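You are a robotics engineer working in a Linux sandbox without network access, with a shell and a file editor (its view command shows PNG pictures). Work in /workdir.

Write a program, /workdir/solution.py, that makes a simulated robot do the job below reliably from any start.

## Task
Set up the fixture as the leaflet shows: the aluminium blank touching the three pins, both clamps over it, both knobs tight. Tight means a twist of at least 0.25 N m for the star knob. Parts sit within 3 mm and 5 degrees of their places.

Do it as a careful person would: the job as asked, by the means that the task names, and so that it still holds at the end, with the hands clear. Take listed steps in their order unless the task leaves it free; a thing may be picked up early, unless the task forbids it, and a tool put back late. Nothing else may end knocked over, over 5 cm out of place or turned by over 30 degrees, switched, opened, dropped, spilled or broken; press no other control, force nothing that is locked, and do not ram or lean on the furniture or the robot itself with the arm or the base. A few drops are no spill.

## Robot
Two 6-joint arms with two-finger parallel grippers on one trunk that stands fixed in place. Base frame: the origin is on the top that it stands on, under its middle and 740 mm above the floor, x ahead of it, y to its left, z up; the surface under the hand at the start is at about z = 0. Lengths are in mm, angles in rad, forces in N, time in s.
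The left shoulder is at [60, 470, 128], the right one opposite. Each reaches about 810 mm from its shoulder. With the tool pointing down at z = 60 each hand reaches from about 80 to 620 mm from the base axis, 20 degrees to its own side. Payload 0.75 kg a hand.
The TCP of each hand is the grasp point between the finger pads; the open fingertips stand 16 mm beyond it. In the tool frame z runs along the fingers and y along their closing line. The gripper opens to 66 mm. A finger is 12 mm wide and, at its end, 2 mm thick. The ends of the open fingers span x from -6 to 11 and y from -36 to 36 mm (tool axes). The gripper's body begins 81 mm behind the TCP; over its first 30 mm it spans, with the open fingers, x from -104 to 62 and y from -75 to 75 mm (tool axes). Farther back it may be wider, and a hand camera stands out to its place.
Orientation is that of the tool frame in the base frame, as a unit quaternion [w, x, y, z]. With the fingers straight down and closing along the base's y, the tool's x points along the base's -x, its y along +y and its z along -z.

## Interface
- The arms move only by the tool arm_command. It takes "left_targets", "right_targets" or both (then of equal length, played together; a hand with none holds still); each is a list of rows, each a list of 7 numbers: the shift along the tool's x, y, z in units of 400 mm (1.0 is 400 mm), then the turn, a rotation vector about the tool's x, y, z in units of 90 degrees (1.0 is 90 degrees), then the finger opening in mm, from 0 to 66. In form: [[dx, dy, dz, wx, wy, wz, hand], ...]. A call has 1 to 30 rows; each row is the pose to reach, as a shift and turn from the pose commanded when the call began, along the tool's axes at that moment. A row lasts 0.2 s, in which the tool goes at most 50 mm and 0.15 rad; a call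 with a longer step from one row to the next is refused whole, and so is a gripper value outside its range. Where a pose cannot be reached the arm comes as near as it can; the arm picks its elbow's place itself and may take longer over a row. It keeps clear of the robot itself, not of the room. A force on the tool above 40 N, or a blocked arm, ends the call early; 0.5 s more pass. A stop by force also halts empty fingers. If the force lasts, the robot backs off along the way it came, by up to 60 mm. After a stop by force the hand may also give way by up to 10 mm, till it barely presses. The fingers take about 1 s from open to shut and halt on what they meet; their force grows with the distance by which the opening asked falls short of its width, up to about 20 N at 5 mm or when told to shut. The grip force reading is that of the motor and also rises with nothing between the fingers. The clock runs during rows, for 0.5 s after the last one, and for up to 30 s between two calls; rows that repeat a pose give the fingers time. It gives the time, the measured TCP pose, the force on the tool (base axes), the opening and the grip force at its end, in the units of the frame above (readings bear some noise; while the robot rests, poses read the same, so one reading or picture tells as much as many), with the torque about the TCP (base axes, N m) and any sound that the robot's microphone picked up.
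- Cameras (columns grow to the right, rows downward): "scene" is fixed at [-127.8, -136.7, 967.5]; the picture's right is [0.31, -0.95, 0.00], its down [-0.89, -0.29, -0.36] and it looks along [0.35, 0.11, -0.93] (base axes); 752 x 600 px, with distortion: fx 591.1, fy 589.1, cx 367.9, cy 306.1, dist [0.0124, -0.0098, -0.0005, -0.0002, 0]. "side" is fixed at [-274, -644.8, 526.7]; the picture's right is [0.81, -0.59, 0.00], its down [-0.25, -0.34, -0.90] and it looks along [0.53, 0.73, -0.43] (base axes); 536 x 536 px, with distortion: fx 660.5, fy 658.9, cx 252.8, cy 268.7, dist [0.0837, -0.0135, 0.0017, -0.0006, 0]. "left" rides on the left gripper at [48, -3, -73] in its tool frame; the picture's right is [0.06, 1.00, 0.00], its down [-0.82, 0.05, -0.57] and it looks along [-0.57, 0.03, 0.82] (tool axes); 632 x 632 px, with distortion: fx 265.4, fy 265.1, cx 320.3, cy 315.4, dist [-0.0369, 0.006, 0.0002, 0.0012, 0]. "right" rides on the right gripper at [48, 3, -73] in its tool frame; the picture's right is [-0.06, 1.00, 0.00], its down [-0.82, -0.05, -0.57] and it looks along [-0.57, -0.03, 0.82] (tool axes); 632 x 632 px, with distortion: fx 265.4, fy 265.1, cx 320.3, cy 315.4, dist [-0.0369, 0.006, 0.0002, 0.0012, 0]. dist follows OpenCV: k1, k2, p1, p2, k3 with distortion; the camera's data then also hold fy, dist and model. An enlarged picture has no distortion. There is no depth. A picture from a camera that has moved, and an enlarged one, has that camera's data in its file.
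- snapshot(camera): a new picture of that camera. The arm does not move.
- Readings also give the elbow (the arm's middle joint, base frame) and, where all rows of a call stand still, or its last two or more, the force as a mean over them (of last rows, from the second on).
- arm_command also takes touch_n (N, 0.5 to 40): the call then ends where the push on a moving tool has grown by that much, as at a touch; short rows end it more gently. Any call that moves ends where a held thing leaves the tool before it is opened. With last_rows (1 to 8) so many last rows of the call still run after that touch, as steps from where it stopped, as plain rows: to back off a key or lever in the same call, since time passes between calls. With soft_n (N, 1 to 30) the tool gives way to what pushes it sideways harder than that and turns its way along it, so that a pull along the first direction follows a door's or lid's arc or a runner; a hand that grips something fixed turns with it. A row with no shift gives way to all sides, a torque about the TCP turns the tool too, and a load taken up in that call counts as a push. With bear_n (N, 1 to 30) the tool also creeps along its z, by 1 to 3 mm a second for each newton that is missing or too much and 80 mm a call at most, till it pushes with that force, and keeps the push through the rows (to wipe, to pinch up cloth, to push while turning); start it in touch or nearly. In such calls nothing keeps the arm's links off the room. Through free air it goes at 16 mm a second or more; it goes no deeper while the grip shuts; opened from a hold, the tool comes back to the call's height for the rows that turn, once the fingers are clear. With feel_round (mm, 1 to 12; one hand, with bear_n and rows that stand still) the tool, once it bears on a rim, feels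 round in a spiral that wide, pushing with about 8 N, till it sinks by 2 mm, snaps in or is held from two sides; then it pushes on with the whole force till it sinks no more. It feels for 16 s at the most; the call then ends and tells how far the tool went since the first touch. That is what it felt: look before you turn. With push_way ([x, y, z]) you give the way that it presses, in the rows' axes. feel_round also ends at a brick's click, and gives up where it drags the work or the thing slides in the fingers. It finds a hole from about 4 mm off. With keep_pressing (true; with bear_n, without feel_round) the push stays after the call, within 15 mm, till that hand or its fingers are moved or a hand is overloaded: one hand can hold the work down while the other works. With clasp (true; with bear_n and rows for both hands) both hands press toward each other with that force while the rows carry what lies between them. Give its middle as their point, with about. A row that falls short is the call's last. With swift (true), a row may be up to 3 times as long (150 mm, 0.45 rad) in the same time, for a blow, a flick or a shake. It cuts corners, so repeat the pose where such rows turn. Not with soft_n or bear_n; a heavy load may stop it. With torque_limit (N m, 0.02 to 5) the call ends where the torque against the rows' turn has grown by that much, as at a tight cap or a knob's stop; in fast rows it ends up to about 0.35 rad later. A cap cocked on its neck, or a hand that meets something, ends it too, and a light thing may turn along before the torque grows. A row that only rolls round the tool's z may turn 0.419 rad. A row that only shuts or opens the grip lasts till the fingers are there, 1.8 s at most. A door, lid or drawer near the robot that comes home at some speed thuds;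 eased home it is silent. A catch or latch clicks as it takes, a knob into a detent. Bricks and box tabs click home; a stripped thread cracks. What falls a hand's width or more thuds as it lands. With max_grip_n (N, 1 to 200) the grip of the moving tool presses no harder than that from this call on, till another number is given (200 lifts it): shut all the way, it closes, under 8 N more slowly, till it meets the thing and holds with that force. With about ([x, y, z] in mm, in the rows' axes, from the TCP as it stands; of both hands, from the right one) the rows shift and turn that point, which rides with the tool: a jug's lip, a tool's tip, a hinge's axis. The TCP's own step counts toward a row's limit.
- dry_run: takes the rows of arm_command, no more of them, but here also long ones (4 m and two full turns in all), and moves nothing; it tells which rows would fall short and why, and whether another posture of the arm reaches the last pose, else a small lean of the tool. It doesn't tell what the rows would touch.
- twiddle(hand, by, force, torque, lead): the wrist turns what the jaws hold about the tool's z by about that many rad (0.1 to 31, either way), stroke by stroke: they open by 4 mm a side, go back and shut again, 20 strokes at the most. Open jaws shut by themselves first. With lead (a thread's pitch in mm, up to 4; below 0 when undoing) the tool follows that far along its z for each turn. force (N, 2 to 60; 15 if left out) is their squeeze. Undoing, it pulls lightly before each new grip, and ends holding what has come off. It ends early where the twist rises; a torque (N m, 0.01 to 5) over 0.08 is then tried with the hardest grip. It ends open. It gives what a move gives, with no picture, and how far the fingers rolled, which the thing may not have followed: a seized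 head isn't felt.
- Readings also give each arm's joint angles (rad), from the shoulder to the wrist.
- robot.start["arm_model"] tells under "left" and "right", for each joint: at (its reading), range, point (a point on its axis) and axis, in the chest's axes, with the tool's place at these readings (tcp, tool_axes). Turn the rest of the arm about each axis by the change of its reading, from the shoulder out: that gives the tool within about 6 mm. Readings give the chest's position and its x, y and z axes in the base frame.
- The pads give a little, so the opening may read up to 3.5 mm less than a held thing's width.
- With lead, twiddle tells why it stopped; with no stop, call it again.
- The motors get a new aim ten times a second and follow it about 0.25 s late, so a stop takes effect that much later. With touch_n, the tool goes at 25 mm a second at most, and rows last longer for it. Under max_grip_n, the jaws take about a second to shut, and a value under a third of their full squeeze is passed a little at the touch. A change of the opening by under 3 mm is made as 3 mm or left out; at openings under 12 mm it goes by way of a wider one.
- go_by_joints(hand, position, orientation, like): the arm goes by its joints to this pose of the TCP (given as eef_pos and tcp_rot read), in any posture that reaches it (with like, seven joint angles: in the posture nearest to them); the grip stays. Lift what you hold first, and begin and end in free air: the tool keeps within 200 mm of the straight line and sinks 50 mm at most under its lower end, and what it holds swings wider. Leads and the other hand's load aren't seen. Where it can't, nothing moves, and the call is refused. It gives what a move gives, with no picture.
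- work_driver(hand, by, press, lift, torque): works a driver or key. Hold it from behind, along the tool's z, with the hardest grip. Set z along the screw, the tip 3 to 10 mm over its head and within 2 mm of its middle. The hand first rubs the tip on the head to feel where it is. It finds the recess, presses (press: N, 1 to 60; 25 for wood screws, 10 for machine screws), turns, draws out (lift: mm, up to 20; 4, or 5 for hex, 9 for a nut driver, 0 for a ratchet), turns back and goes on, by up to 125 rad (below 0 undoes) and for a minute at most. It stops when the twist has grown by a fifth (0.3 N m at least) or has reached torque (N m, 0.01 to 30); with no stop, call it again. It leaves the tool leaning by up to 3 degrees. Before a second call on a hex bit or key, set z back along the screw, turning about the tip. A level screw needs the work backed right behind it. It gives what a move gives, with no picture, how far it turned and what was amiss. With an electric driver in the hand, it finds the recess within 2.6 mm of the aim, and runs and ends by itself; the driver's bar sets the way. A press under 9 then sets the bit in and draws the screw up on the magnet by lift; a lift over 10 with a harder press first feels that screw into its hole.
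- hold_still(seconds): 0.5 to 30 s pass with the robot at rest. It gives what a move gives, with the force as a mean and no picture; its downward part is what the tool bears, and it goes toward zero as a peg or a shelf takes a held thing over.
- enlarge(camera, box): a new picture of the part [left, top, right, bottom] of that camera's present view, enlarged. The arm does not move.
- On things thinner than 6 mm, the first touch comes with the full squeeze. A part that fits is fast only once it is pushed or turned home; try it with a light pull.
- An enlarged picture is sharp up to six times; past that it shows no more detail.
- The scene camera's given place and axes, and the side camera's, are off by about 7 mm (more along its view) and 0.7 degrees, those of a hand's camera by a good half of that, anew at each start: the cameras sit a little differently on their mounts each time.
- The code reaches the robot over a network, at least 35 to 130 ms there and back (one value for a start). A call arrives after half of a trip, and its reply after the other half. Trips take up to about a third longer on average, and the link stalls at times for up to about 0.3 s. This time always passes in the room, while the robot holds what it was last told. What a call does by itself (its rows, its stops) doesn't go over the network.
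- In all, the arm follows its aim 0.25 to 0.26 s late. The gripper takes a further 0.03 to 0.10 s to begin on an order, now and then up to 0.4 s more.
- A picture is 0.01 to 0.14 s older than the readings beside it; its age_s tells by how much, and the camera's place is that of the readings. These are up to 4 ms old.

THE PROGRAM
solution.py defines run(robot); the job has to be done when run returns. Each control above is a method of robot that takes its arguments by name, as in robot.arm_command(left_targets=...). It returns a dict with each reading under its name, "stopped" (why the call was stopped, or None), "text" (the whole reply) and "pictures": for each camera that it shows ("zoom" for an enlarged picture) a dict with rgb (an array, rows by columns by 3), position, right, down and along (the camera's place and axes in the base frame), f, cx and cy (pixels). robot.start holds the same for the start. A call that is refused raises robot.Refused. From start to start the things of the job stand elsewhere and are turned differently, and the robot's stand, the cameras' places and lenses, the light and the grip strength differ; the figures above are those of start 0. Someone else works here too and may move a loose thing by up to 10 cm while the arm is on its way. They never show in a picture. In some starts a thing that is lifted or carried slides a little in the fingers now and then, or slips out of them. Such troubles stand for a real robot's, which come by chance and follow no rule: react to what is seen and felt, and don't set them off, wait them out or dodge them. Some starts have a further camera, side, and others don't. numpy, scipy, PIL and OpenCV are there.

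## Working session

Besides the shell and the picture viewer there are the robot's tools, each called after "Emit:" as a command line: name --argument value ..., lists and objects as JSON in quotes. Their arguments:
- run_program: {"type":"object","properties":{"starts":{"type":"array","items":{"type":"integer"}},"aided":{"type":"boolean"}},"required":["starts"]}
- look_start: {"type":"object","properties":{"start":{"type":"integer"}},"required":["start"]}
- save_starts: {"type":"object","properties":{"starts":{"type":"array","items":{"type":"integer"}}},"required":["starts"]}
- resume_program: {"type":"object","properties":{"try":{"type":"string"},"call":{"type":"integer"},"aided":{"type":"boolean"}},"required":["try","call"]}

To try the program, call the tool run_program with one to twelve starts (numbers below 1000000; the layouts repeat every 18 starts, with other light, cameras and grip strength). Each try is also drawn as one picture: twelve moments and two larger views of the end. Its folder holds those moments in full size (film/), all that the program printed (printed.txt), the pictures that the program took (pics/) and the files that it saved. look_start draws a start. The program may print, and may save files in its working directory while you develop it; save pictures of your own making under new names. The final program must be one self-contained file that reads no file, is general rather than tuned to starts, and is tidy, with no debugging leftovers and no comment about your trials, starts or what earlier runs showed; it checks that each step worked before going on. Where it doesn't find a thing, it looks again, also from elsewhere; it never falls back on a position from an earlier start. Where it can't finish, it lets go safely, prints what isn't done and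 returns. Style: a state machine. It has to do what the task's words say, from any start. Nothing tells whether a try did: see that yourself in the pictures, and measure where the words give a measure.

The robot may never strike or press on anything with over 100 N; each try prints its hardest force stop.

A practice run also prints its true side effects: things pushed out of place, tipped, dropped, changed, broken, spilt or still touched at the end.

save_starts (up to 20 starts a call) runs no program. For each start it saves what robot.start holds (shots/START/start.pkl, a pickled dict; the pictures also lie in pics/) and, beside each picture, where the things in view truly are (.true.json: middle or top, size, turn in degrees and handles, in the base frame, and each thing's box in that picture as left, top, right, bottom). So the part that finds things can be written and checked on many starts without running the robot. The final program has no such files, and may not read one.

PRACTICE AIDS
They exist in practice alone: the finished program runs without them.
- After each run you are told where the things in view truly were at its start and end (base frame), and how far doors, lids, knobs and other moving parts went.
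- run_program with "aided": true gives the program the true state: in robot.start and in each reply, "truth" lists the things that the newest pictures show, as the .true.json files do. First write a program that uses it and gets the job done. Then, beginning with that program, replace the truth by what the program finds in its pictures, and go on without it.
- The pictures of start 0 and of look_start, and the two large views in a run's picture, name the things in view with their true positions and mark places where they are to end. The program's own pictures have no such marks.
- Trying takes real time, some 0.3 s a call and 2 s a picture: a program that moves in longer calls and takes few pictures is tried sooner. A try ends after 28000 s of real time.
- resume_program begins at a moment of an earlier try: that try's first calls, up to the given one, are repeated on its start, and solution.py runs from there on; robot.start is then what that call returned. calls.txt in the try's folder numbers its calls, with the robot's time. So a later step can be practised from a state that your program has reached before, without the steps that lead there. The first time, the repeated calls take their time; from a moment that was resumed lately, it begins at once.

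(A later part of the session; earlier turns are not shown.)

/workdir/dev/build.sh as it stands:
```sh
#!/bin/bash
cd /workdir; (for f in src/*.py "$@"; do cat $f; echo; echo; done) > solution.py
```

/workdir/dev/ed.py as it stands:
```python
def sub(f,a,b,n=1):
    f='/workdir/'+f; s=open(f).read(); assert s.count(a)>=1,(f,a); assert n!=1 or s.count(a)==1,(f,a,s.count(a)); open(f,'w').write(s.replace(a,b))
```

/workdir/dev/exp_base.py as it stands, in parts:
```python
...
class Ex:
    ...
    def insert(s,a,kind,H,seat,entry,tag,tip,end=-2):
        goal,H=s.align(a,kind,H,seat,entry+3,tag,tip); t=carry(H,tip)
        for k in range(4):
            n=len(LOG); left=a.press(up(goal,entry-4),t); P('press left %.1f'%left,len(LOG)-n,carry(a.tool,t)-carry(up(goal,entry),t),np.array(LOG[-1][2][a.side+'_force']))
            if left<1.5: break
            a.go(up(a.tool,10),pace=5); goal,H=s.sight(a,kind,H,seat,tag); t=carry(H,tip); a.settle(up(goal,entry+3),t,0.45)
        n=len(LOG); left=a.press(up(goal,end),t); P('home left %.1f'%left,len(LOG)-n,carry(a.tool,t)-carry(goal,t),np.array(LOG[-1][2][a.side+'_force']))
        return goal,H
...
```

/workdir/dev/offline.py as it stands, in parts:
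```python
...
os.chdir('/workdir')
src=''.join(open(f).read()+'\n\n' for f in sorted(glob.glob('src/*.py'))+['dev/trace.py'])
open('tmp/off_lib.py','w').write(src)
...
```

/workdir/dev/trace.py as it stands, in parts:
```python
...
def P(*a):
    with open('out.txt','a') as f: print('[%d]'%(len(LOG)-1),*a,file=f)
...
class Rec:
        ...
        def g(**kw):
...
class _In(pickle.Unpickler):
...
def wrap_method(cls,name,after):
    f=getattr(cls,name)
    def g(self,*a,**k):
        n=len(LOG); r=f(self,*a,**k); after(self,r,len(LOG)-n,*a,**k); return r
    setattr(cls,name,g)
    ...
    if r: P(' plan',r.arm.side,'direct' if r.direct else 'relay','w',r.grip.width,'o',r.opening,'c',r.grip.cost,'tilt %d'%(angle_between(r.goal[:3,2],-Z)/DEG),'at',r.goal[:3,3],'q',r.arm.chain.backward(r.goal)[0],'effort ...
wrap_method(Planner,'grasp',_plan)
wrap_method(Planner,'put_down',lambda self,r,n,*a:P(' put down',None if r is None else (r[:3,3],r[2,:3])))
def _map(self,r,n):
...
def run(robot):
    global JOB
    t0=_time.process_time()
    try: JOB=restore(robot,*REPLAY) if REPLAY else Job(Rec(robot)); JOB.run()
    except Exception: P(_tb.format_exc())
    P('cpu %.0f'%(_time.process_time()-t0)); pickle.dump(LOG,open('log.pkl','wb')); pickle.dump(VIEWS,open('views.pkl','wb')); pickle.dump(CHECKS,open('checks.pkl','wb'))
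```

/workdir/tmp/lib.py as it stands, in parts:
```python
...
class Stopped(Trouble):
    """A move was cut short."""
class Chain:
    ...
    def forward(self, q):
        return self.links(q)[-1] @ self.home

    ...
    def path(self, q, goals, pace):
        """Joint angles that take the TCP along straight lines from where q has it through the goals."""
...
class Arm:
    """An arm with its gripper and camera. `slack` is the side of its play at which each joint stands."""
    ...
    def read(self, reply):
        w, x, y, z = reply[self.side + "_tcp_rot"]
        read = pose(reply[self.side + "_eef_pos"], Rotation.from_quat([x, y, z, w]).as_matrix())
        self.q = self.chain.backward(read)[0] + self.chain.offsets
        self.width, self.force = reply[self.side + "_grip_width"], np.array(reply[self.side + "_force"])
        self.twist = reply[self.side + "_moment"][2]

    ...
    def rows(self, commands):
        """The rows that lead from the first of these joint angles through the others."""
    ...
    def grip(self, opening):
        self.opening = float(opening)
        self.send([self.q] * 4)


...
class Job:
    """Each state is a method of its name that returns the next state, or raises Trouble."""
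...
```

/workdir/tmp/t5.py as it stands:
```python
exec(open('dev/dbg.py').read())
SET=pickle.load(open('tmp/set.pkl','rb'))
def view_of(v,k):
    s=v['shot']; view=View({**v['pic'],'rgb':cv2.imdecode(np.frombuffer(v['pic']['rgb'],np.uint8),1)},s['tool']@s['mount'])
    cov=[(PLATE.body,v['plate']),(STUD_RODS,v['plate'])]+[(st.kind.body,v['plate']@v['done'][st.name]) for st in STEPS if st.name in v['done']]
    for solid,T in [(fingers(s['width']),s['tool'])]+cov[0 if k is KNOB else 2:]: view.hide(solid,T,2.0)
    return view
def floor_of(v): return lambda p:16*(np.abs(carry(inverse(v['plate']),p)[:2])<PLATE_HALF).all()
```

View /workdir/tmp/g.png

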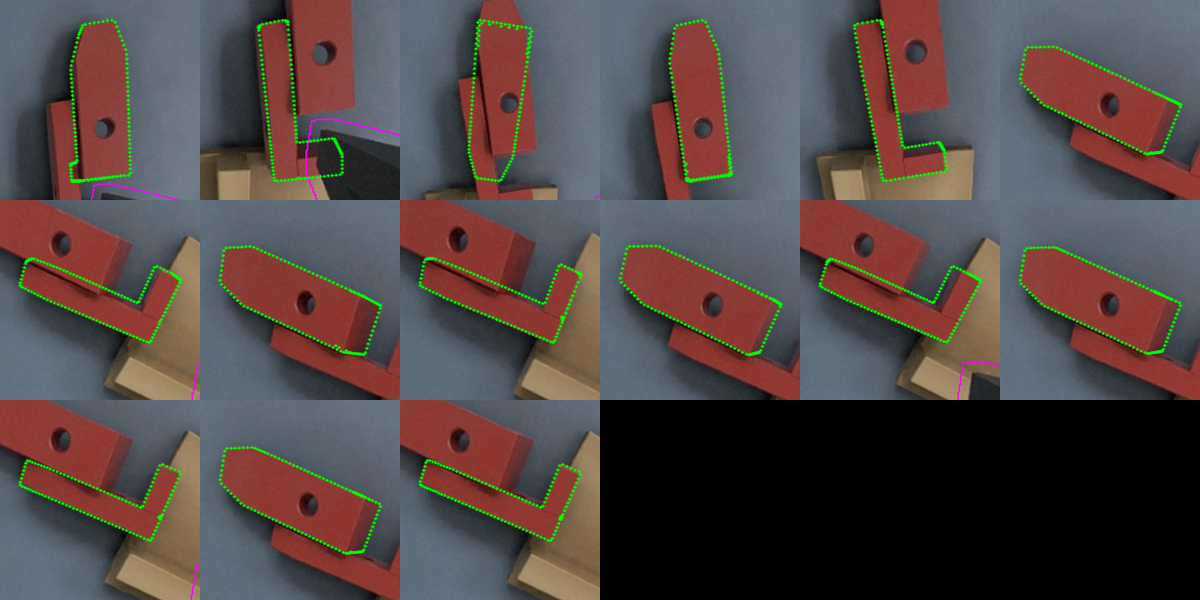

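```bash
cd /workdir && for k in knob clamp; do SPLIT=1 python3 tmp/t7.py $k > tmp/$k.txt & done; wait; for k in pin blank; do SPLIT=1 python3 tmp/t7.py $k > tmp/$k.txt & done; wait; tail -n 3 tmp/{knob,clamp,pin,blank}.txt
```

```text
==> tmp/knob.txt <==
near 51 [0.67 0.82 0.86 0.9  0.91 0.95]
far 9 [0.73 0.79 0.85 0.89 0.91 0.95]
false 237 [0.5, 0.5, 0.5, 0.5, 0.5, 0.51, 0.52, 0.53, 0.53, 0.54, 0.55, 0.56, 0.56, 0.58, 0.59, 0.6, 0.61, 0.61, 0.63, 0.89, 0.9, 0.91, 0.92, 0.93, 0.93] t 70

==> tmp/clamp.txt <==
near 37 [0.39 0.81 0.87 0.89 0.93 0.97]
far 15 [0.66 0.71 0.73 0.77 0.87 0.95]
false 18 [0.71, 0.72, 0.73, 0.88, 0.89, 0.89, 0.9, 0.91, 0.92, 0.92, 0.92, 0.93, 0.93, 0.94, 0.94, 0.95, 0.96, 0.97] t 27

==> tmp/pin.txt <==
near 98 [0.48 0.69 0.71 0.73 0.78 0.98]
far 12 [0.68 0.7  0.72 0.81 0.84 0.89]
false 26 [0.43, 0.58, 0.64, 0.67, 0.69, 0.69, 0.7, 0.7, 0.7, 0.74, 0.74, 0.76, 0.77, 0.77, 0.78, 0.79, 0.79, 0.79, 0.79, 0.79, 0.79, 0.86, 0.97, 0.98, 0.99] t 13

==> tmp/blank.txt <==
far 13 [0.86 0.87 0.87 0.87 0.89 0.95]
near 40 [0.35 0.57 0.66 0.81 0.93 0.99]
false 16 [0.22, 0.4, 0.41, 0.51, 0.59, 0.62, 0.62, 0.63, 0.67, 0.69, 0.81, 0.84, 0.91, 0.98, 0.99, 0.99] t 11
```

```bash
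cd /workdir && SPLIT=1 python3 tmp/t7.py pin 0.5 0.55 >/dev/null; cp tmp/g.png tmp/g1.png; SPLIT=1 python3 tmp/t7.py blank 0.5 0.65 >/dev/null; python3 -c "
import cv2,numpy as np
a,b=cv2.imread('tmp/g1.png'),cv2.imread('tmp/g.png'); cv2.imwrite('tmp/g.png',np.vstack([a,b]))"
```

```text
(no output)
```

View /workdir/tmp/g.png

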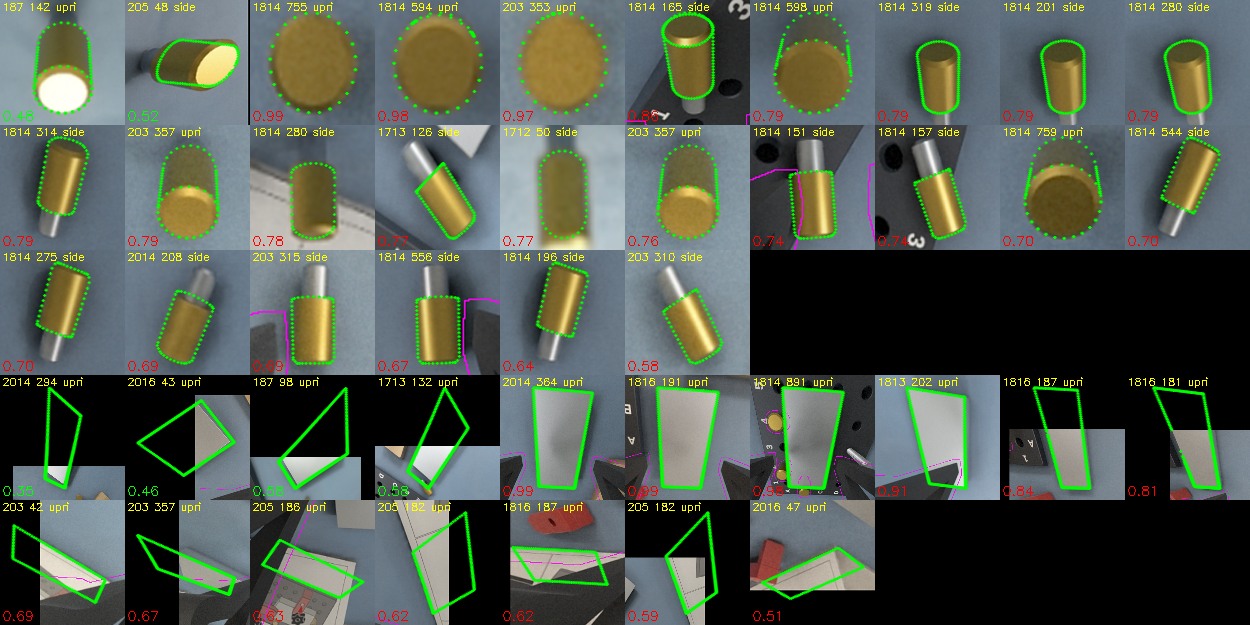

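```bash
cd /workdir && cat > dev/drops.py <<'E'
# ---- development only: lets parts fall during the carry, to practise the recovery
DROP_P=0.45; DROPPED=set(); CARRY=[False]; RNG=[None]
_travel=Job.travel
def _travel2(self,goal):
    if RNG[0] is None: RNG[0]=np.random.default_rng(int(np.asarray(self.robot.start['pictures']['left']['rgb']).sum())%100000)
    key=self.step
    CARRY[0]=self.held is not None and key not in DROPPED
    if CARRY[0]: DROPPED.add(key); CARRY[0]=RNG[0].random()<DROP_P
    try: return _travel(self,goal)
    finally: CARRY[0]=False
Job.travel=_travel2
_send=Arm.send
def _send2(self,commands,**o):
    if not CARRY[0] or len(commands)<10: return _send(self,commands,**o)
    CARRY[0]=False; k=int(RNG[0].integers(1,max(2,min(len(commands)-6,22)*3//4)))
    kw=self.rows(commands[:k+4]); rows=kw[self.side+'_targets']
    for r in rows[-3:]: r[6]=min(66,self.width+8)
    self.read(self.robot.arm_command(**kw)); self.grip(0)
    P('!! DROPPED at',self.chain.forward(commands[k+1])[:3,3],'row',k,'of',len(commands))
    raise Stopped('dropped on purpose')
Arm.send=_send2
E
python3 - <<'E'
import sys; sys.path.insert(0,'/workdir/dev')
from ed import sub
sub('dev/trace.py',"wrap_method(Planner,'grasp',_plan)","wrap_method(Planner,'grasp',_plan)\nwrap_method(Planner,'route',lambda self,r,n,arm,goal,load:len(load) and P(' route',np.array([T[:3,3] for T in r[::2]]).round().astype(int).tolist()))")
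E
dev/build.sh dev/trace.py dev/drops.py && python3 -c "import solution" && cat > tmp/s1.py <<'E'
import time
for arm in J.arms: pass
t=time.process_time()
J.run()
print('cpu',time.process_time()-t)
E
for a in "020_start7 155 seat" "020_start14 432 relay" "020_start3 615 seat" "020_start16 194 seat" "020_start6 214 locate"; do python3 dev/offline.py $a tmp/s1.py 2>&1 | tail -4 | cut -c1-260; done
```

```text
[155] == SEAT pin in B1 left t=236
[156]  route [[186, 316, 77], [199, 290, 79], [212, 264, 92], [226, 238, 92], [239, 212, 92], [253, 187, 92], [266, 161, 78], [288, 139, 70], [317, 121, 70], [346, 102, 88], [375, 84, 86], [404, 66, 70], [434, 48, 71]]

[432] == RELAY clamp on D3 right t=609
[433]  put down (array([ 245.53, -240.  ,   -4.47]), array([-0.32,  0.  ,  0.95]))
[433]  route [[405, -413, 85], [381, -401, 73], [356, -389, 89], [331, -377, 89], [307, -365, 89], [291, -347, 77], [284, -323, 56], [277, -299, 55], [270, -276, 54], [263, -252, 52], [260, -240, 59]]

[615] == SEAT knob tight on D3 right t=862
[616]  route [[438, -216, 63], [419, -196, 44], [400, -176, 44], [382, -156, 44], [363, -136, 59], [345, -116, 60], [326, -96, 83], [308, -76, 84], [289, -56, 91], [271, -37, 107], [252, -17, 107]]

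[194] == SEAT blank against the pins left t=286
[195]  route [[387, 335, 58], [378, 312, 42], [369, 290, 42], [360, 268, 58], [351, 246, 82], [343, 223, 82], [334, 201, 82], [325, 179, 82], [316, 156, 82], [307, 134, 82], [299, 112, 82]]

[214]  parts clamp [('upright', 410, 10, 7, 0.94, ''), ('upright', 412, -196, 7, 0.93, '')]
[214]  parts clamp [('upright', 412, -198, 7, 0.91, '')]
[214]  parts clamp []
```

```bash
cd /workdir && ls && wc -l src/*.py dev/*.py && cat dev/build.sh && cat dev/drops.py && cat dev/brief.py && ls runs | tail -5
```

```text
dev
pics
runs
shots
solution.py
src
start0
tmp
    13 src/00_head.py
   164 src/10_geometry.py
   186 src/20_things.py
   154 src/30_view.py
   231 src/40_arm.py
    71 src/50_plate.py
   132 src/52_parts.py
    72 src/55_rig.py
    74 src/60_terrain.py
   236 src/65_plan.py
   465 src/70_job.py
    31 dev/base.py
    36 dev/base2.py
    13 dev/brief.py
    32 dev/dbg.py
    21 dev/drops.py
    44 dev/e1.py
    12 dev/e2.py
     9 dev/e3.py
    72 dev/e4.py
     2 dev/ed.py
    72 dev/exp_base.py
    14 dev/joints.py
    27 dev/kin.py
    14 dev/layouts.py
    26 dev/offline.py
    19 dev/plot.py
    24 dev/rec.py
    12 dev/replay.py
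   122 dev/trace.py
   113 dev/v0.py
  2513 total
#!/bin/bash
cd /workdir; (for f in src/*.py "$@"; do cat $f; echo; echo; done) > solution.py
# ---- development only: lets parts fall during the carry, to practise the recovery
DROP_P=0.45; DROPPED=set(); CARRY=[False]; RNG=[None]
_travel=Job.travel
def _travel2(self,goal):
    if RNG[0] is None: RNG[0]=np.random.default_rng(int(np.asarray(self.robot.start['pictures']['left']['rgb']).sum())%100000)
    key=self.step
    CARRY[0]=self.held is not None and key not in DROPPED
    if CARRY[0]: DROPPED.add(key); CARRY[0]=RNG[0].random()<DROP_P
    try: return _travel(self,goal)
    finally: CARRY[0]=False
Job.travel=_travel2
_send=Arm.send
def _send2(self,commands,**o):
    if not CARRY[0] or len(commands)<10: return _send(self,commands,**o)
    CARRY[0]=False; k=int(RNG[0].integers(1,max(2,min(len(commands)-6,22)*3//4)))
    kw=self.rows(commands[:k+4]); rows=kw[self.side+'_targets']
    for r in rows[-3:]: r[6]=min(66,self.width+8)
    self.read(self.robot.arm_command(**kw)); self.grip(0)
    P('!! DROPPED at',self.chain.forward(commands[k+1])[:3,3],'row',k,'of',len(commands))
    raise Stopped('dropped on purpose')
Arm.send=_send2
# python3 dev/brief.py RUNPREFIX : one paragraph per start
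import sys,glob,re
for d in sorted(glob.glob('/workdir/runs/%s*'%sys.argv[1]),key=lambda d:int(re.findall(r'start(\d+)',d)[0])):
    L=open(d+'/out.txt').read().split('\n'); n=int(re.findall(r'start(\d+)',d)[0]); print('##',d.split('/')[-1],'layout',n%18,L[-2],'|',open(d+'/printed.txt').read().strip().replace('\n','; ')[:150])
    step=''; last=None; shown=0
    for l in L:
        m=re.match(r'\[(\d+)\] == (\w+) (.*) (left|right) t=',l)
        if m: step=m.group(3)
        if '!!' in l or 'SHORT' in l or ' dry ' in l or l.endswith(' False') and 'seated' in l or l.endswith(' None') or ' plan ' in l and 'relay' in l or 'Error' in l or (m and m.group(2)=='SURVEY' and m.group(1)!='0'):
            if 'fingers' in l and '!!' not in l or 'put down' in l: continue
            key=re.sub(r'[\d.\-\[\] ]','',l)[:25]
            if key!=last and shown<int(sys.argv[2] if len(sys.argv)>2 else 10): print('   ',step[:14],'|',re.sub(r'  +',' ',l)[:125]); shown+=1
            last=key
020_start16
020_start3
020_start5
020_start6
020_start7
```

```bash
cd /workdir && cat src/00_head.py src/10_geometry.py src/20_things.py src/30_view.py
```

```text
"""Sets up the fixture: pins in A2, A4 and B1, the blank against them, a clamp and a knob on each stud.

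Everything is found with the hand cameras, by fitting models of the things to their edges. The plate
also serves to calibrate the arms. `Job`, at the end of the file, is the state machine.
"""
import enum
import functools
import itertools
import math

import cv2
import numpy as np
from scipy.spatial.transform import Rotation
# ---------------------------------------------------------------- geometry
# Poses are 4 x 4 matrices; lengths are in mm, angles in rad.

X, Y, Z = np.eye(3)
DEG = math.pi / 180


def turn(vector):
    """The rotation matrix of a rotation vector."""
    return cv2.Rodrigues(np.asarray(vector, float))[0]


def turn_vector(matrix):
    return Rotation.from_matrix(matrix).as_rotvec()


def pose(place=(0, 0, 0), rotation=np.eye(3)):
    result = np.eye(4)
    result[:3, :3], result[:3, 3] = rotation, place
    return result


def level(x, y, z, yaw):
    return pose((x, y, z), turn(Z * yaw))


def inverse(T):
    return pose(-T[:3, :3].T @ T[:3, 3], T[:3, :3].T)


def carry(T, points):
    return np.asarray(points, float) @ T[:3, :3].T + T[:3, 3]


def moved(T, step):
    """T shifted by step[:3] and turned about its own origin by step[3:], both in the outer axes."""
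    return pose(T[:3, 3] + step[:3], turn(step[3:]) @ T[:3, :3])


def shifted(T, shift):
    return pose(T[:3, 3] + shift, T[:3, :3])


def up(T, height):
    return shifted(T, Z * height)


def down(yaw):
    """The rotation of a tool that points straight down. At yaw 0 its camera is on the robot's side."""
    return turn(Z * yaw) @ np.diag([-1.0, 1, -1])


def spins(count):
    return [level(0, 0, 0, k * 2 * math.pi / count) for k in range(count)]


def step_between(A, B):
    """The step with moved(A, step) == B."""
    return np.r_[B[:3, 3] - A[:3, 3], turn_vector(B[:3, :3] @ A[:3, :3].T)]


def yaw_of(T):
    return math.atan2(T[1, 0] - T[0, 1], T[0, 0] + T[1, 1])


def wrap(angle, period=2 * math.pi):
    return (angle + period / 2) % period - period / 2


def length(vector):
    return np.linalg.norm(vector, axis=-1)


def unit(vector):
    return vector / (length(vector)[..., None] + 1e-12)


def angle_between(a, b):
    return math.acos(np.clip(unit(a) @ unit(b), -1, 1))


def angle_about(axis, a, b):
    """The turn about the axis that takes direction a towards direction b."""
    return math.atan2(axis @ np.cross(a, b), a @ b - (a @ axis) * (b @ axis))


def swing(a, b):
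    """The least rotation that takes direction a to direction b."""
    return turn(unit(np.cross(a, b)) * angle_between(a, b))


def spread(xy, z, tilt, yaw):
    """Standard deviations of a pose, from mm and degrees."""
    return np.array([xy, xy, z, tilt * DEG, tilt * DEG, yaw * DEG])


def ring(radius, z, count=24):
    angles = np.arange(count) * 2 * math.pi / count
    return np.c_[radius * np.cos(angles), radius * np.sin(angles), np.full(count, float(z))]


def oblong(x0, x1, y0, y1, z):
    return np.array([[x0, y0, z], [x1, y0, z], [x1, y1, z], [x0, y1, z]], float)


def box(x0, x1, y0, y1, z0, z1):
    return [oblong(x0, x1, y0, y1, z) for z in (z0, z1)]


def rod(*steps):
    return [ring(radius, z) for radius, z in steps]


class Solid:
    """A body made of stacks of counter-clockwise outlines, each stack from the bottom up."""

    def __init__(self, *stacks):
        corners, self.faces, self.pieces = [], [], [np.concatenate(stack) for stack in stacks]
        for stack in stacks:
            count = len(stack[0])
            ids = len(corners) + np.arange(len(stack) * count).reshape(-1, count)
            corners += list(np.concatenate(stack))
            self.faces += [ids[0, ::-1], ids[-1]]
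            self.faces += [np.array([low[k - 1], low[k], high[k], high[k - 1]])
                           for low, high in zip(ids, ids[1:]) for k in range(count)]
        self.corners = np.array(corners)
        polygons = [self.corners[face] for face in self.faces]
        self.middles = np.array([p.mean(0) for p in polygons])
        self.normals = unit(np.array([np.cross(p, np.roll(p, -1, 0)).sum(0) for p in polygons]))
        owner = {(a, b): k for k, face in enumerate(self.faces) for a, b in zip(face, np.roll(face, -1))}
        self.edges = np.array([(a, b, k, owner[b, a]) for (a, b), k in owner.items()])

    def frame(self, spacing):
        """Points along all the edges, one for each cube of that size."""
        points = along_edges(*self.corners[self.edges[:, :2].T], spacing / 2)[0]
        return points[np.unique(np.round(points / spacing), axis=0, return_index=True)[1]]

    def facing(self, eye):
        return ((eye - self.middles) * self.normals).sum(1) > 0

    def contour(self, eye, spacing):
        """Points on the edges between faces seen and unseen from the eye, and their tangents."""
        seen = self.facing(eye)
        edges = self.edges[seen[self.edges[:, 2]] & ~seen[self.edges[:, 3]]]
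        return along_edges(self.corners[edges[:, 0]], self.corners[edges[:, 1]], spacing)

    def paint(self, mask, pixels, eye, which=True):
        """Fills the silhouette of the body, or of some of its faces, into the mask, given its corners' pixels."""
        fixed = np.round(np.clip(pixels, -1e4, 1e4) * 16).astype(np.int32)
        for k in np.nonzero(self.facing(eye) & which)[0]:
            cv2.fillPoly(mask, [fixed[self.faces[k]]], 1, shift=4)
        return mask


def along_edges(starts, ends, spacing):
    counts = np.maximum(1, np.round(length(ends - starts) / spacing)).astype(int)
    which = np.repeat(np.arange(len(counts)), counts)
    share = (np.arange(counts.sum()) - (np.cumsum(counts) - counts)[which] + 0.5) / counts[which]
    run = (ends - starts)[which]
    return starts[which] + share[:, None] * run, unit(run)


def along_loop(loop, spacing):
    return along_edges(loop, np.roll(loop, -1, 0), spacing)
# ---------------------------------------------------------------- the things of the job
# The plate's frame lies in the middle of its top face: x runs from column 1 to 6, y from row D to A.

PLATE_HALF = np.array([102.0, 73.0])
PLATE_HEIGHT = 16.0
STUD_HEIGHT = 48.0
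SHANK = 13.0
BLANK_HALF = np.array([54.0, 26.0, 10.0])
CLAMP_HEIGHT = 32.0
KNOB_HEIGHT = 22.0
THREAD_START = 39.0                                 # a knob slides down its stud to this height
THREAD_LEAD = 1.25
OPEN = 66.0
PINCH = np.array([4.0, 0, 10])                      # the point of the tool that is laid on a part

LIGHT = np.array([0.33, 0.34, 0.33])                # weights of red, green and blue
DARK = np.array([0.0, -0.3, -0.7])
GOLD = np.array([0.6, 0.4, -1])
WARM = np.array([1.0, 0, -1])
GREEN = np.array([-1.0, 2, -1])


def hole(name):
    return np.array([30.0 * int(name[1]) - 105, 45 - 30.0 * "ABCD".index(name[0]), 0])


PIN_HOLES = ("A2", "A4", "B1")
STUDS = {"D3": 90 * DEG, "B6": 180 * DEG}           # with the way that the clamp's nose points
HOLES = np.array([hole(row + column) for row in "ABCD" for column in "123456" if row + column not in STUDS])
LABELS = np.array([hole("A" + column) + 19.5 * Y for column in "123456"]
                  + [hole(row + "1") - 18 * X for row in "ABCD"])
BLANK_SEAT = pose((hole("B1")[0] + 8 + BLANK_HALF[0], hole("A2")[1] - 8 - BLANK_HALF[1], BLANK_HALF[2]))


class Grip:
    """A way to hold a part. `held` is the part's pose in the tool frame; `cost` marks a makeshift."""

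    def __init__(self, held, width, seats, cost):
        self.held, self.width, self.seats, self.cost = held, width, seats, cost
        self.opening, self.release = min(OPEN, width + 22), width + 9

    def fits(self, width):
        """Whether fingers that read this width can be holding the part so."""
        return self.width - 4.5 < width < self.width + 3.5


def grips(point, across, width, seating=-1, cost=0, pinch=PINCH):
    """The grips across one direction of a part, all round it. Those within `seating` degrees can seat it."""
    result = []
    for y, lean in itertools.product((across, -across), range(-165, 181, 15)):
        z = turn(across * lean * DEG) @ (Y if across[2] else -Z)
        rotation = np.array([np.cross(y, z), y, z]).T
        result.append(Grip(inverse(pose(point - rotation @ pinch, rotation)), width, abs(lean) <= seating, cost))
    return result


class Kind:
    """A kind of thing.

    shown: the piece that stands out in a picture; shade: tells its pixels from their tones;
    colour: the weights that make its edge; rims: loops on it, with the weights that drop towards their middle;
    symmetry: how many turns about z leave it the same; rests: for each way in which it can lie,
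    what is up then, and how often it has to be turned over from there; wobble: how far it turns in the fingers.
    """

    def __init__(self, stacks, shown, colour, shade=None, rims=(), symmetry=1, rests=(), holds=(), wobble=3 * DEG):
        self.body, self.shown, self.colour, self.shade = Solid(*stacks), Solid(*shown), np.array(colour), shade
        self.rims, self.spins, self.grips = [(loop[::-1], drop) for loop, drop in rims], spins(symmetry), holds
        self.middle, self.wobble = (self.shown.corners.min(0) + self.shown.corners.max(0)) / 2, wobble
        self.radius = length(self.body.corners - self.middle).max()
        self.rests, self.turnovers = {}, {}
        for rest, (top, self.turnovers[rest]) in dict(rests).items():
            rotation = swing(np.array(top, float), Z) if top[2] > -1 else turn(Y * math.pi)
            lowest = (self.body.corners @ rotation[2]).min()
            self.rests[rest] = pose([*-(rotation @ self.middle)[:2], -lowest], rotation)


def star(inset, z):
    angles = np.arange(48) * math.pi / 24
    radii = 16.6 + 2.4 * np.cos(6 * angles) - inset
    return np.c_[radii * np.cos(angles), radii * np.sin(angles), np.full(48, float(z))]


def strap(inset, z):
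    side = np.array([[-24 + inset, 12 - inset], [32, 12 - inset], [46 - inset, 7 - 0.7 * inset]])
    return np.c_[np.r_[side * [1, -1], side[::-1]], np.full(6, float(z))]


def slab(z):
    corners = [[1, 1], [-1, 1], [-1, -1], [1, -1]] * (PLATE_HALF - 6)
    arcs = ring(6, z, 12)
    return np.concatenate([arcs[np.arange(3 * k, 3 * k + 4) % 12] + [*c, 0] for k, c in enumerate(corners)])


def is_gold(light, warm, green):
    return (warm > 0.3) & (green > 0.28 * warm + 0.03 - 0.5 * np.clip(light - 0.3, 0, 0.2))


def is_silver(light, warm, green):
    return (light > -0.15) & (warm > 0.13) & (warm < 0.5) & (abs(green) < 0.15)


def is_red(light, warm, green):
    return (green < -0.35) & (warm > 0.45)


def is_grey(light, warm, green):
    return (light < 0.45) & (warm > 0.16) & (warm < 0.5) & (abs(green) < 0.17)


def is_table(light, warm, green):
    return (warm < 0.14) & (abs(green) < 0.14) & (1.5 * warm - light < 0.8)


PIN_HEAD = rod((8, SHANK), (8, 35.5), (6.5, 37))
PIN = Kind([rod((4, 0), (5, 1), (5, SHANK)), PIN_HEAD], [PIN_HEAD], GOLD, is_gold,
           rims=[(PIN_HEAD[1], -GOLD)], symmetry=24, rests={"upright": (Z, 0), "side": (X, 1)}, wobble=0.5 * DEG,
           holds=grips(27 * Z, Y, 16, seating=15) + grips(18 * Z, Y, 16, cost=2) + grips(33 * Z, Y, 16, cost=2)
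           + grips(6 * Z, Y, 10, cost=4) + grips(18.5 * Z, Z, 37, cost=4))

BLANK = Kind([box(-54, 54, -26, 26, -10, 10)], [box(-54, 54, -26, 26, 9.7, 9.8)], (1, 0, 0), is_silver, symmetry=2,
             rests={"upright": (Z, 0)},
             holds=grips(5 * Z, Y, 52, seating=15) + [
                 grip for x in (-25, 25) for grip in grips(np.array([x, 0, 3]), Y, 52, cost=4)])

CLAMP_PARTS = [box(-24, -14, -12, 12, 0, 20),
               [strap(0.6, 20), strap(0, 20.6), strap(0, 31.4), strap(0.6, CLAMP_HEIGHT)]]
CLAMP = Kind(CLAMP_PARTS, CLAMP_PARTS, (1, -0.6, -0.4), is_red,
             rests={"upright": ((-20, 0, 59.4), 0), "level": (Z, 0.3), "heel": (X, 1),
                    "left": (Y, 2), "right": (-Y, 2), "back": (-Z, 2)},
             holds=grips(np.array([8, 0, 28]), Y, 24, seating=15) + grips(np.array([14, 0, 26]), Z, 12)
             + [grip for x in (-17, 26) for grip in grips(np.array([x, 0, 26]), Y, 24, cost=4)]
             + grips(np.array([-19, 0, 16]), Z, 32, cost=4))

KNOB_STAR = [star(1, 10), star(0, 11), star(0, 21), star(1, KNOB_HEIGHT)]
KNOB = Kind([rod((10, 0), (10, 10)), KNOB_STAR], [KNOB_STAR], DARK, is_grey,
            rims=[(ring(4.5, 21), LIGHT), (ring(4.5, 1)[::-1], LIGHT)], symmetry=6,
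            rests={"upright": (Z, 0), "side": (Y, 1), "leaning": ((0, 10.5, 6.5), 1), "back": (-Z, 2)},
            holds=grips(17 * Z, Y, 33, seating=0, pinch=10 * Z) + grips(16 * Z, X, 38))
SCREWING = next(grip for grip in KNOB.grips if grip.seats)

PLATE_SLAB = [slab(-PLATE_HEIGHT), slab(-0.8), slab(0) * [*(1 - 0.8 / PLATE_HALF), 1]]
PLATE = Kind([PLATE_SLAB], [PLATE_SLAB], DARK, rims=[(ring(5.2, -0.6, 16) + place, LIGHT) for place in HOLES])
STUD_RODS = Solid(*[[loop + hole(name) for loop in rod((4, 0), (4, STUD_HEIGHT))] for name in STUDS])


class Step:
    """A step of the leaflet. The seats are the part's poses on the plate that do equally well.

    The part's tip meets its mate `entry` mm over the seat. The part sits well if none of its probes
    lies more than `slack` mm aside.
    """

    def __init__(self, name, kind, seat, variants, entry, tip, probes, slack):
        self.name, self.kind, self.entry, self.slack = name, kind, entry, slack
        self.seats = [seat @ spin for spin in spins(variants)]
        self.tip, self.probes = np.array(tip, float), np.array(probes, float)

    def sits_well(self, seat, T, slack=None):
        misses = carry(T, self.probes) - carry(seat, self.probes)
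        return length(misses[:, :2]).max() < (slack or self.slack) and abs(misses[:, 2].mean()) < 3


STEPS = (
    [Step("pin in " + name, PIN, pose(hole(name) - SHANK * Z), 18, SHANK, (0, 0, 0), [25 * Z], 2.2)
     for name in PIN_HOLES]
    + [Step("blank against the pins", BLANK, BLANK_SEAT, 2, 24, (0, 0, -10), BLANK.shown.corners, 1.1)]
    + [Step("clamp on " + name, CLAMP, level(*hole(name), yaw), 1, STUD_HEIGHT - 20, 20 * Z,
            [(-24, 0, CLAMP_HEIGHT), (46, 0, CLAMP_HEIGHT)], 2.5)
       for name, yaw in STUDS.items()]
    + [Step("knob tight on " + name, KNOB, pose(hole(name) + THREAD_START * Z), 12, STUD_HEIGHT - THREAD_START,
            (0, 0, 0), [16 * Z], 2.5) for name in STUDS])

# A finger from its root to its tip, in the tool frame: z, least and most x, and how far its inner
# and its outer face stand out from the opening.
FINGER = np.array([[-70, -20, 20, 8.0, 26.0], [-52, -25, 26, 7.0, 25.5], [-45, -26, 29.5, 6.4, 25.5],
                   [-36, -21, 27, 5.5, 24.5], [-29, -18.2, 18.2, 4.8, 21.9], [16, -0.4, 9.4, -0.1, 1.3]])
# The rail, the camera, the bracket opposite to it, and the wrist.
GRIPPER = Solid(box(-40, 40, -75, 75, -111, -81), box(36, 62, -16, 16, -90, -62),
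                box(-104, -35, -30, 30, -150, -81), box(-40, 40, -40, 40, -240, -111))


def fingers(opening):
    half = opening / 2
    return Solid([oblong(x0, x1, half + inner, half + outer, z) for z, x0, x1, inner, outer in FINGER],
                 [oblong(x0, x1, -half - outer, -half - inner, z) for z, x0, x1, inner, outer in FINGER])
# ---------------------------------------------------------------- pictures

class View:
    """A picture and its camera. `hidden` marks the pixels that known things cover."""

    def __init__(self, picture, camera=None):
        self.picture, self.rgb = picture, np.asarray(picture["rgb"], np.float32)
        self.focal = np.array([picture["f"], picture.get("fy", picture["f"])])
        self.centre = np.array([picture["cx"], picture["cy"]])
        self.dist = np.array(picture.get("dist", np.zeros(5)), float)
        self.matrix = np.array([[self.focal[0], 0, self.centre[0]], [0, self.focal[1], self.centre[1]], [0, 0, 1]])
        self.camera = stated_camera(picture) if camera is None else camera
        self.hidden = np.zeros(self.rgb.shape[:2], np.uint8)

    def project(self, points):
        local = carry(inverse(self.camera), points)
        x, y = np.moveaxis(local[..., :2] / np.maximum(local[..., 2:], 1), -1, 0)
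        k1, k2, p1, p2, k3 = self.dist
        r = np.minimum(x * x + y * y, 3.0)
        gain = 1 + r * (k1 + r * (k2 + r * k3))
        bent = [x * gain + 2 * p1 * x * y + p2 * (r + 2 * x * x), y * gain + p1 * (r + 2 * y * y) + 2 * p2 * x * y]
        return np.stack(bent, -1) * self.focal + self.centre

    def ground(self, pixel, z):
        """Where the pixel's ray comes down to height z; far off if it never does."""
        flat = cv2.undistortPoints(np.array([[pixel]], float), self.matrix, self.dist).ravel()
        ray = self.camera[:3, :3] @ [*flat, 1]
        return self.camera[:3, 3] + ray * (self.camera[2, 3] - z) / max(-ray[2], 0.01)

    def eye(self, T):
        """The camera's place in the frame T."""
        return carry(inverse(T), self.camera[:3, 3])

    def scale(self, point):
        """Pixels to the mm at that point."""
        return self.focal[0] / max(carry(inverse(self.camera), point)[2], 20)

    def silhouette(self, solid, T):
        return solid.paint(np.zeros_like(self.hidden), self.project(carry(T, solid.corners)), self.eye(T))

    def hide(self, solid, T, margin=0.8):
        size = 2 * math.ceil(margin * self.scale(T[:3, 3])) + 1
        self.hidden |= cv2.dilate(self.silhouette(solid, T), np.ones((size, size), np.uint8))

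    def tones(self):
        """How much lighter, warmer and greener than the blue table each pixel is, as logarithms."""
        shades = np.log(cv2.GaussianBlur(self.rgb, (0, 0), 0.6) + 6) @ np.float32([LIGHT, WARM, GREEN]).T
        sample = shades[::4, ::4].reshape(-1, 3)
        sample = sample[sample[:, 0] > min(math.log(60), np.percentile(sample[:, 0], 70))]
        table = np.median(sample[sample[:, 1] <= np.percentile(sample[:, 1], 20)], 0)
        for _ in range(3):
            misses = np.abs((sample - table) / (0.5, 0.1, 0.08)).max(1)
            table = np.median(sample[misses <= max(1, misses.min())], 0)
        return np.moveaxis(shades - table, -1, 0)

    def colours(self, pixels):
        """The colours at an array of pixels of shape (rows, columns, 2); NaN where nothing is seen."""
        pixels = np.clip(pixels, -1e4, 1e4).astype(np.float32)
        rgb = cv2.remap(self.rgb, pixels, None, cv2.INTER_LINEAR, borderMode=cv2.BORDER_REPLICATE)
        rgb[cv2.remap(self.hidden, pixels, None, cv2.INTER_NEAREST, borderValue=1) > 0] = np.nan
        return rgb

    def chart(self, centre, half, z):
        """The picture as seen from straight above on the plane at height z, a pixel to the mm."""
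        x, y = np.meshgrid(centre[0] + np.arange(-half, half + 1.0), centre[1] + np.arange(-half, half + 1.0))
        return self.colours(self.project(np.stack([x, y, np.full_like(x, z)], -1)))


def stated_camera(picture):
    axes = np.array([picture["right"], picture["down"], picture["along"]]).T
    return pose(picture["position"], Rotation.from_matrix(axes).as_matrix())


class Sighting:
    """Where a thing was seen, the share of its edges that showed there, and the pose's weight matrix."""

    def __init__(self, T, score, weight, count):
        self.pose, self.score, self.weight, self.count = T, score, weight, count

    def matched(self):
        return self.score * self.count


def outline(view, kind, T):
    """The part's edges that the view should show: points, tangents and colour weights."""
    eye, spacing = view.eye(T), max(1.0, 3 / view.scale(T[:3, 3]))
    points, tangents = kind.shown.contour(eye, spacing)
    pixels, normals = edge_pixels(view, T, points, tangents)
    beyond = (pixels + 2.5 * normals).astype(np.float32)[None]
    outer = cv2.remap(view.silhouette(kind.shown, T), beyond, None, cv2.INTER_NEAREST)[0] == 0
    pieces = [(points[outer], tangents[outer], kind.colour)]
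    pieces += [(*along_loop(loop, spacing), drop) for loop, drop in kind.rims
               if unit(eye - loop.mean(0)) @ unit(np.cross(loop[1] - loop[0], loop[0] - loop[-1])) > 0.5]
    return [np.concatenate(column) for column in zip(*[(p, t, np.tile(c, (len(p), 1))) for p, t, c in pieces])]


def edge_pixels(view, T, points, tangents):
    """The pixels of edge points, and the edges' outward normals in the picture."""
    pixels = view.project(carry(T, points))
    along = unit(view.project(carry(T, points + 0.05 * tangents)) - pixels)
    return pixels, along[:, ::-1] * [-1, 1]


def seek_edges(view, pixels, normals, colours, reach):
    """How far along its normal each edge lies from where it was expected, and how strong it is."""
    step = max(0.5, reach / 8)
    count = math.ceil(reach / step) + 1
    offsets = np.arange(-count - 2, count + 3) * step
    lines = pixels[:, None] + normals[:, None] * offsets[:, None]
    aside = normals[:, None, ::-1] * [-1, 1]
    profile = sum((view.colours(lines + k * aside) * colours[:, None]).sum(-1) for k in (-1, 0, 1)) / 3
    seen = np.isfinite(profile[:, count:count + 5]).all(1)
    drop = np.nan_to_num(profile[:, :-4] + profile[:, 1:-3] - profile[:, 3:-1] - profile[:, 4:]) / 2
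    offsets = offsets[2:-2]
    inner = drop[:, 1:-1]
    peaks = inner * (inner >= drop[:, :-2]) * (inner >= drop[:, 2:])
    best = np.argmax(peaks * np.exp(-0.7 * (offsets[1:-1] / reach) ** 2), 1)
    rows = np.arange(len(best))
    before, peak, after = drop[rows, best], drop[rows, best + 1], drop[rows, best + 2]
    shift = 0.5 * (before - after) / np.minimum(before - 2 * peak + after, -1e-6)
    return offsets[best + 1] + step * np.clip(shift, -1, 1), peaks[rows, best] * seen, seen


def fit(view, kind, start, sigma, reaches=(3, 1.5, 0.8, 0.5), pivot=(0, 0, 0), edges=outline):
    """Moves the thing's model onto its edges. Its pose about the pivot is expected within sigma of start."""
    T, score, stiffness, count, pivot = start, 0.0, np.zeros((6, 6)), 0, pose(pivot)
    pull = np.diag(1 / np.asarray(sigma) ** 2)
    for reach in reaches:
        points, tangents, colours = edges(view, kind, T)
        if len(points) < 12:
            return Sighting(T, 0.0, stiffness, 0)
        scale = view.scale(T[:3, 3])
        reach = max(1.5, reach * scale)
        pixels, normals = edge_pixels(view, T, points, tangents)
        offsets, strengths, seen = seek_edges(view, pixels, normals, colours, reach)
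        count = int(seen.sum())
        if count < 12:
            return Sighting(T, 0.0, stiffness, count)
        places = carry(T, points)
        slope = np.stack([((view.project(places + 0.01 * axis) - pixels) * normals).sum(1) / 0.01
                          for axis in (X, Y, Z)], 1)
        jacobian = np.c_[slope, np.cross(places - (T @ pivot)[:3, 3], slope)]
        trust = np.clip((strengths - 2.5) / 8, 0, 1) / (0.6 + 0.2 * scale) ** 2
        home, step = step_between(T @ pivot, start @ pivot), np.zeros(6)
        for width in (1.0, 0.7, 0.5, 0.35, 0.3):
            misses = offsets - jacobian @ step
            weights = trust / (1 + (misses / (width * reach)) ** 2) ** 2
            stiffness = jacobian.T @ (jacobian * weights[:, None])
            step = np.linalg.solve(stiffness + pull, jacobian.T @ (weights * offsets) + pull @ home)
        T = moved(T @ pivot, step) @ inverse(pivot)
        near = np.abs(offsets - jacobian @ step) < max(0.8, 0.4 * scale)
        score = float((near & (strengths > 4)).sum() / count)
    return Sighting(T, score, stiffness, count)
```

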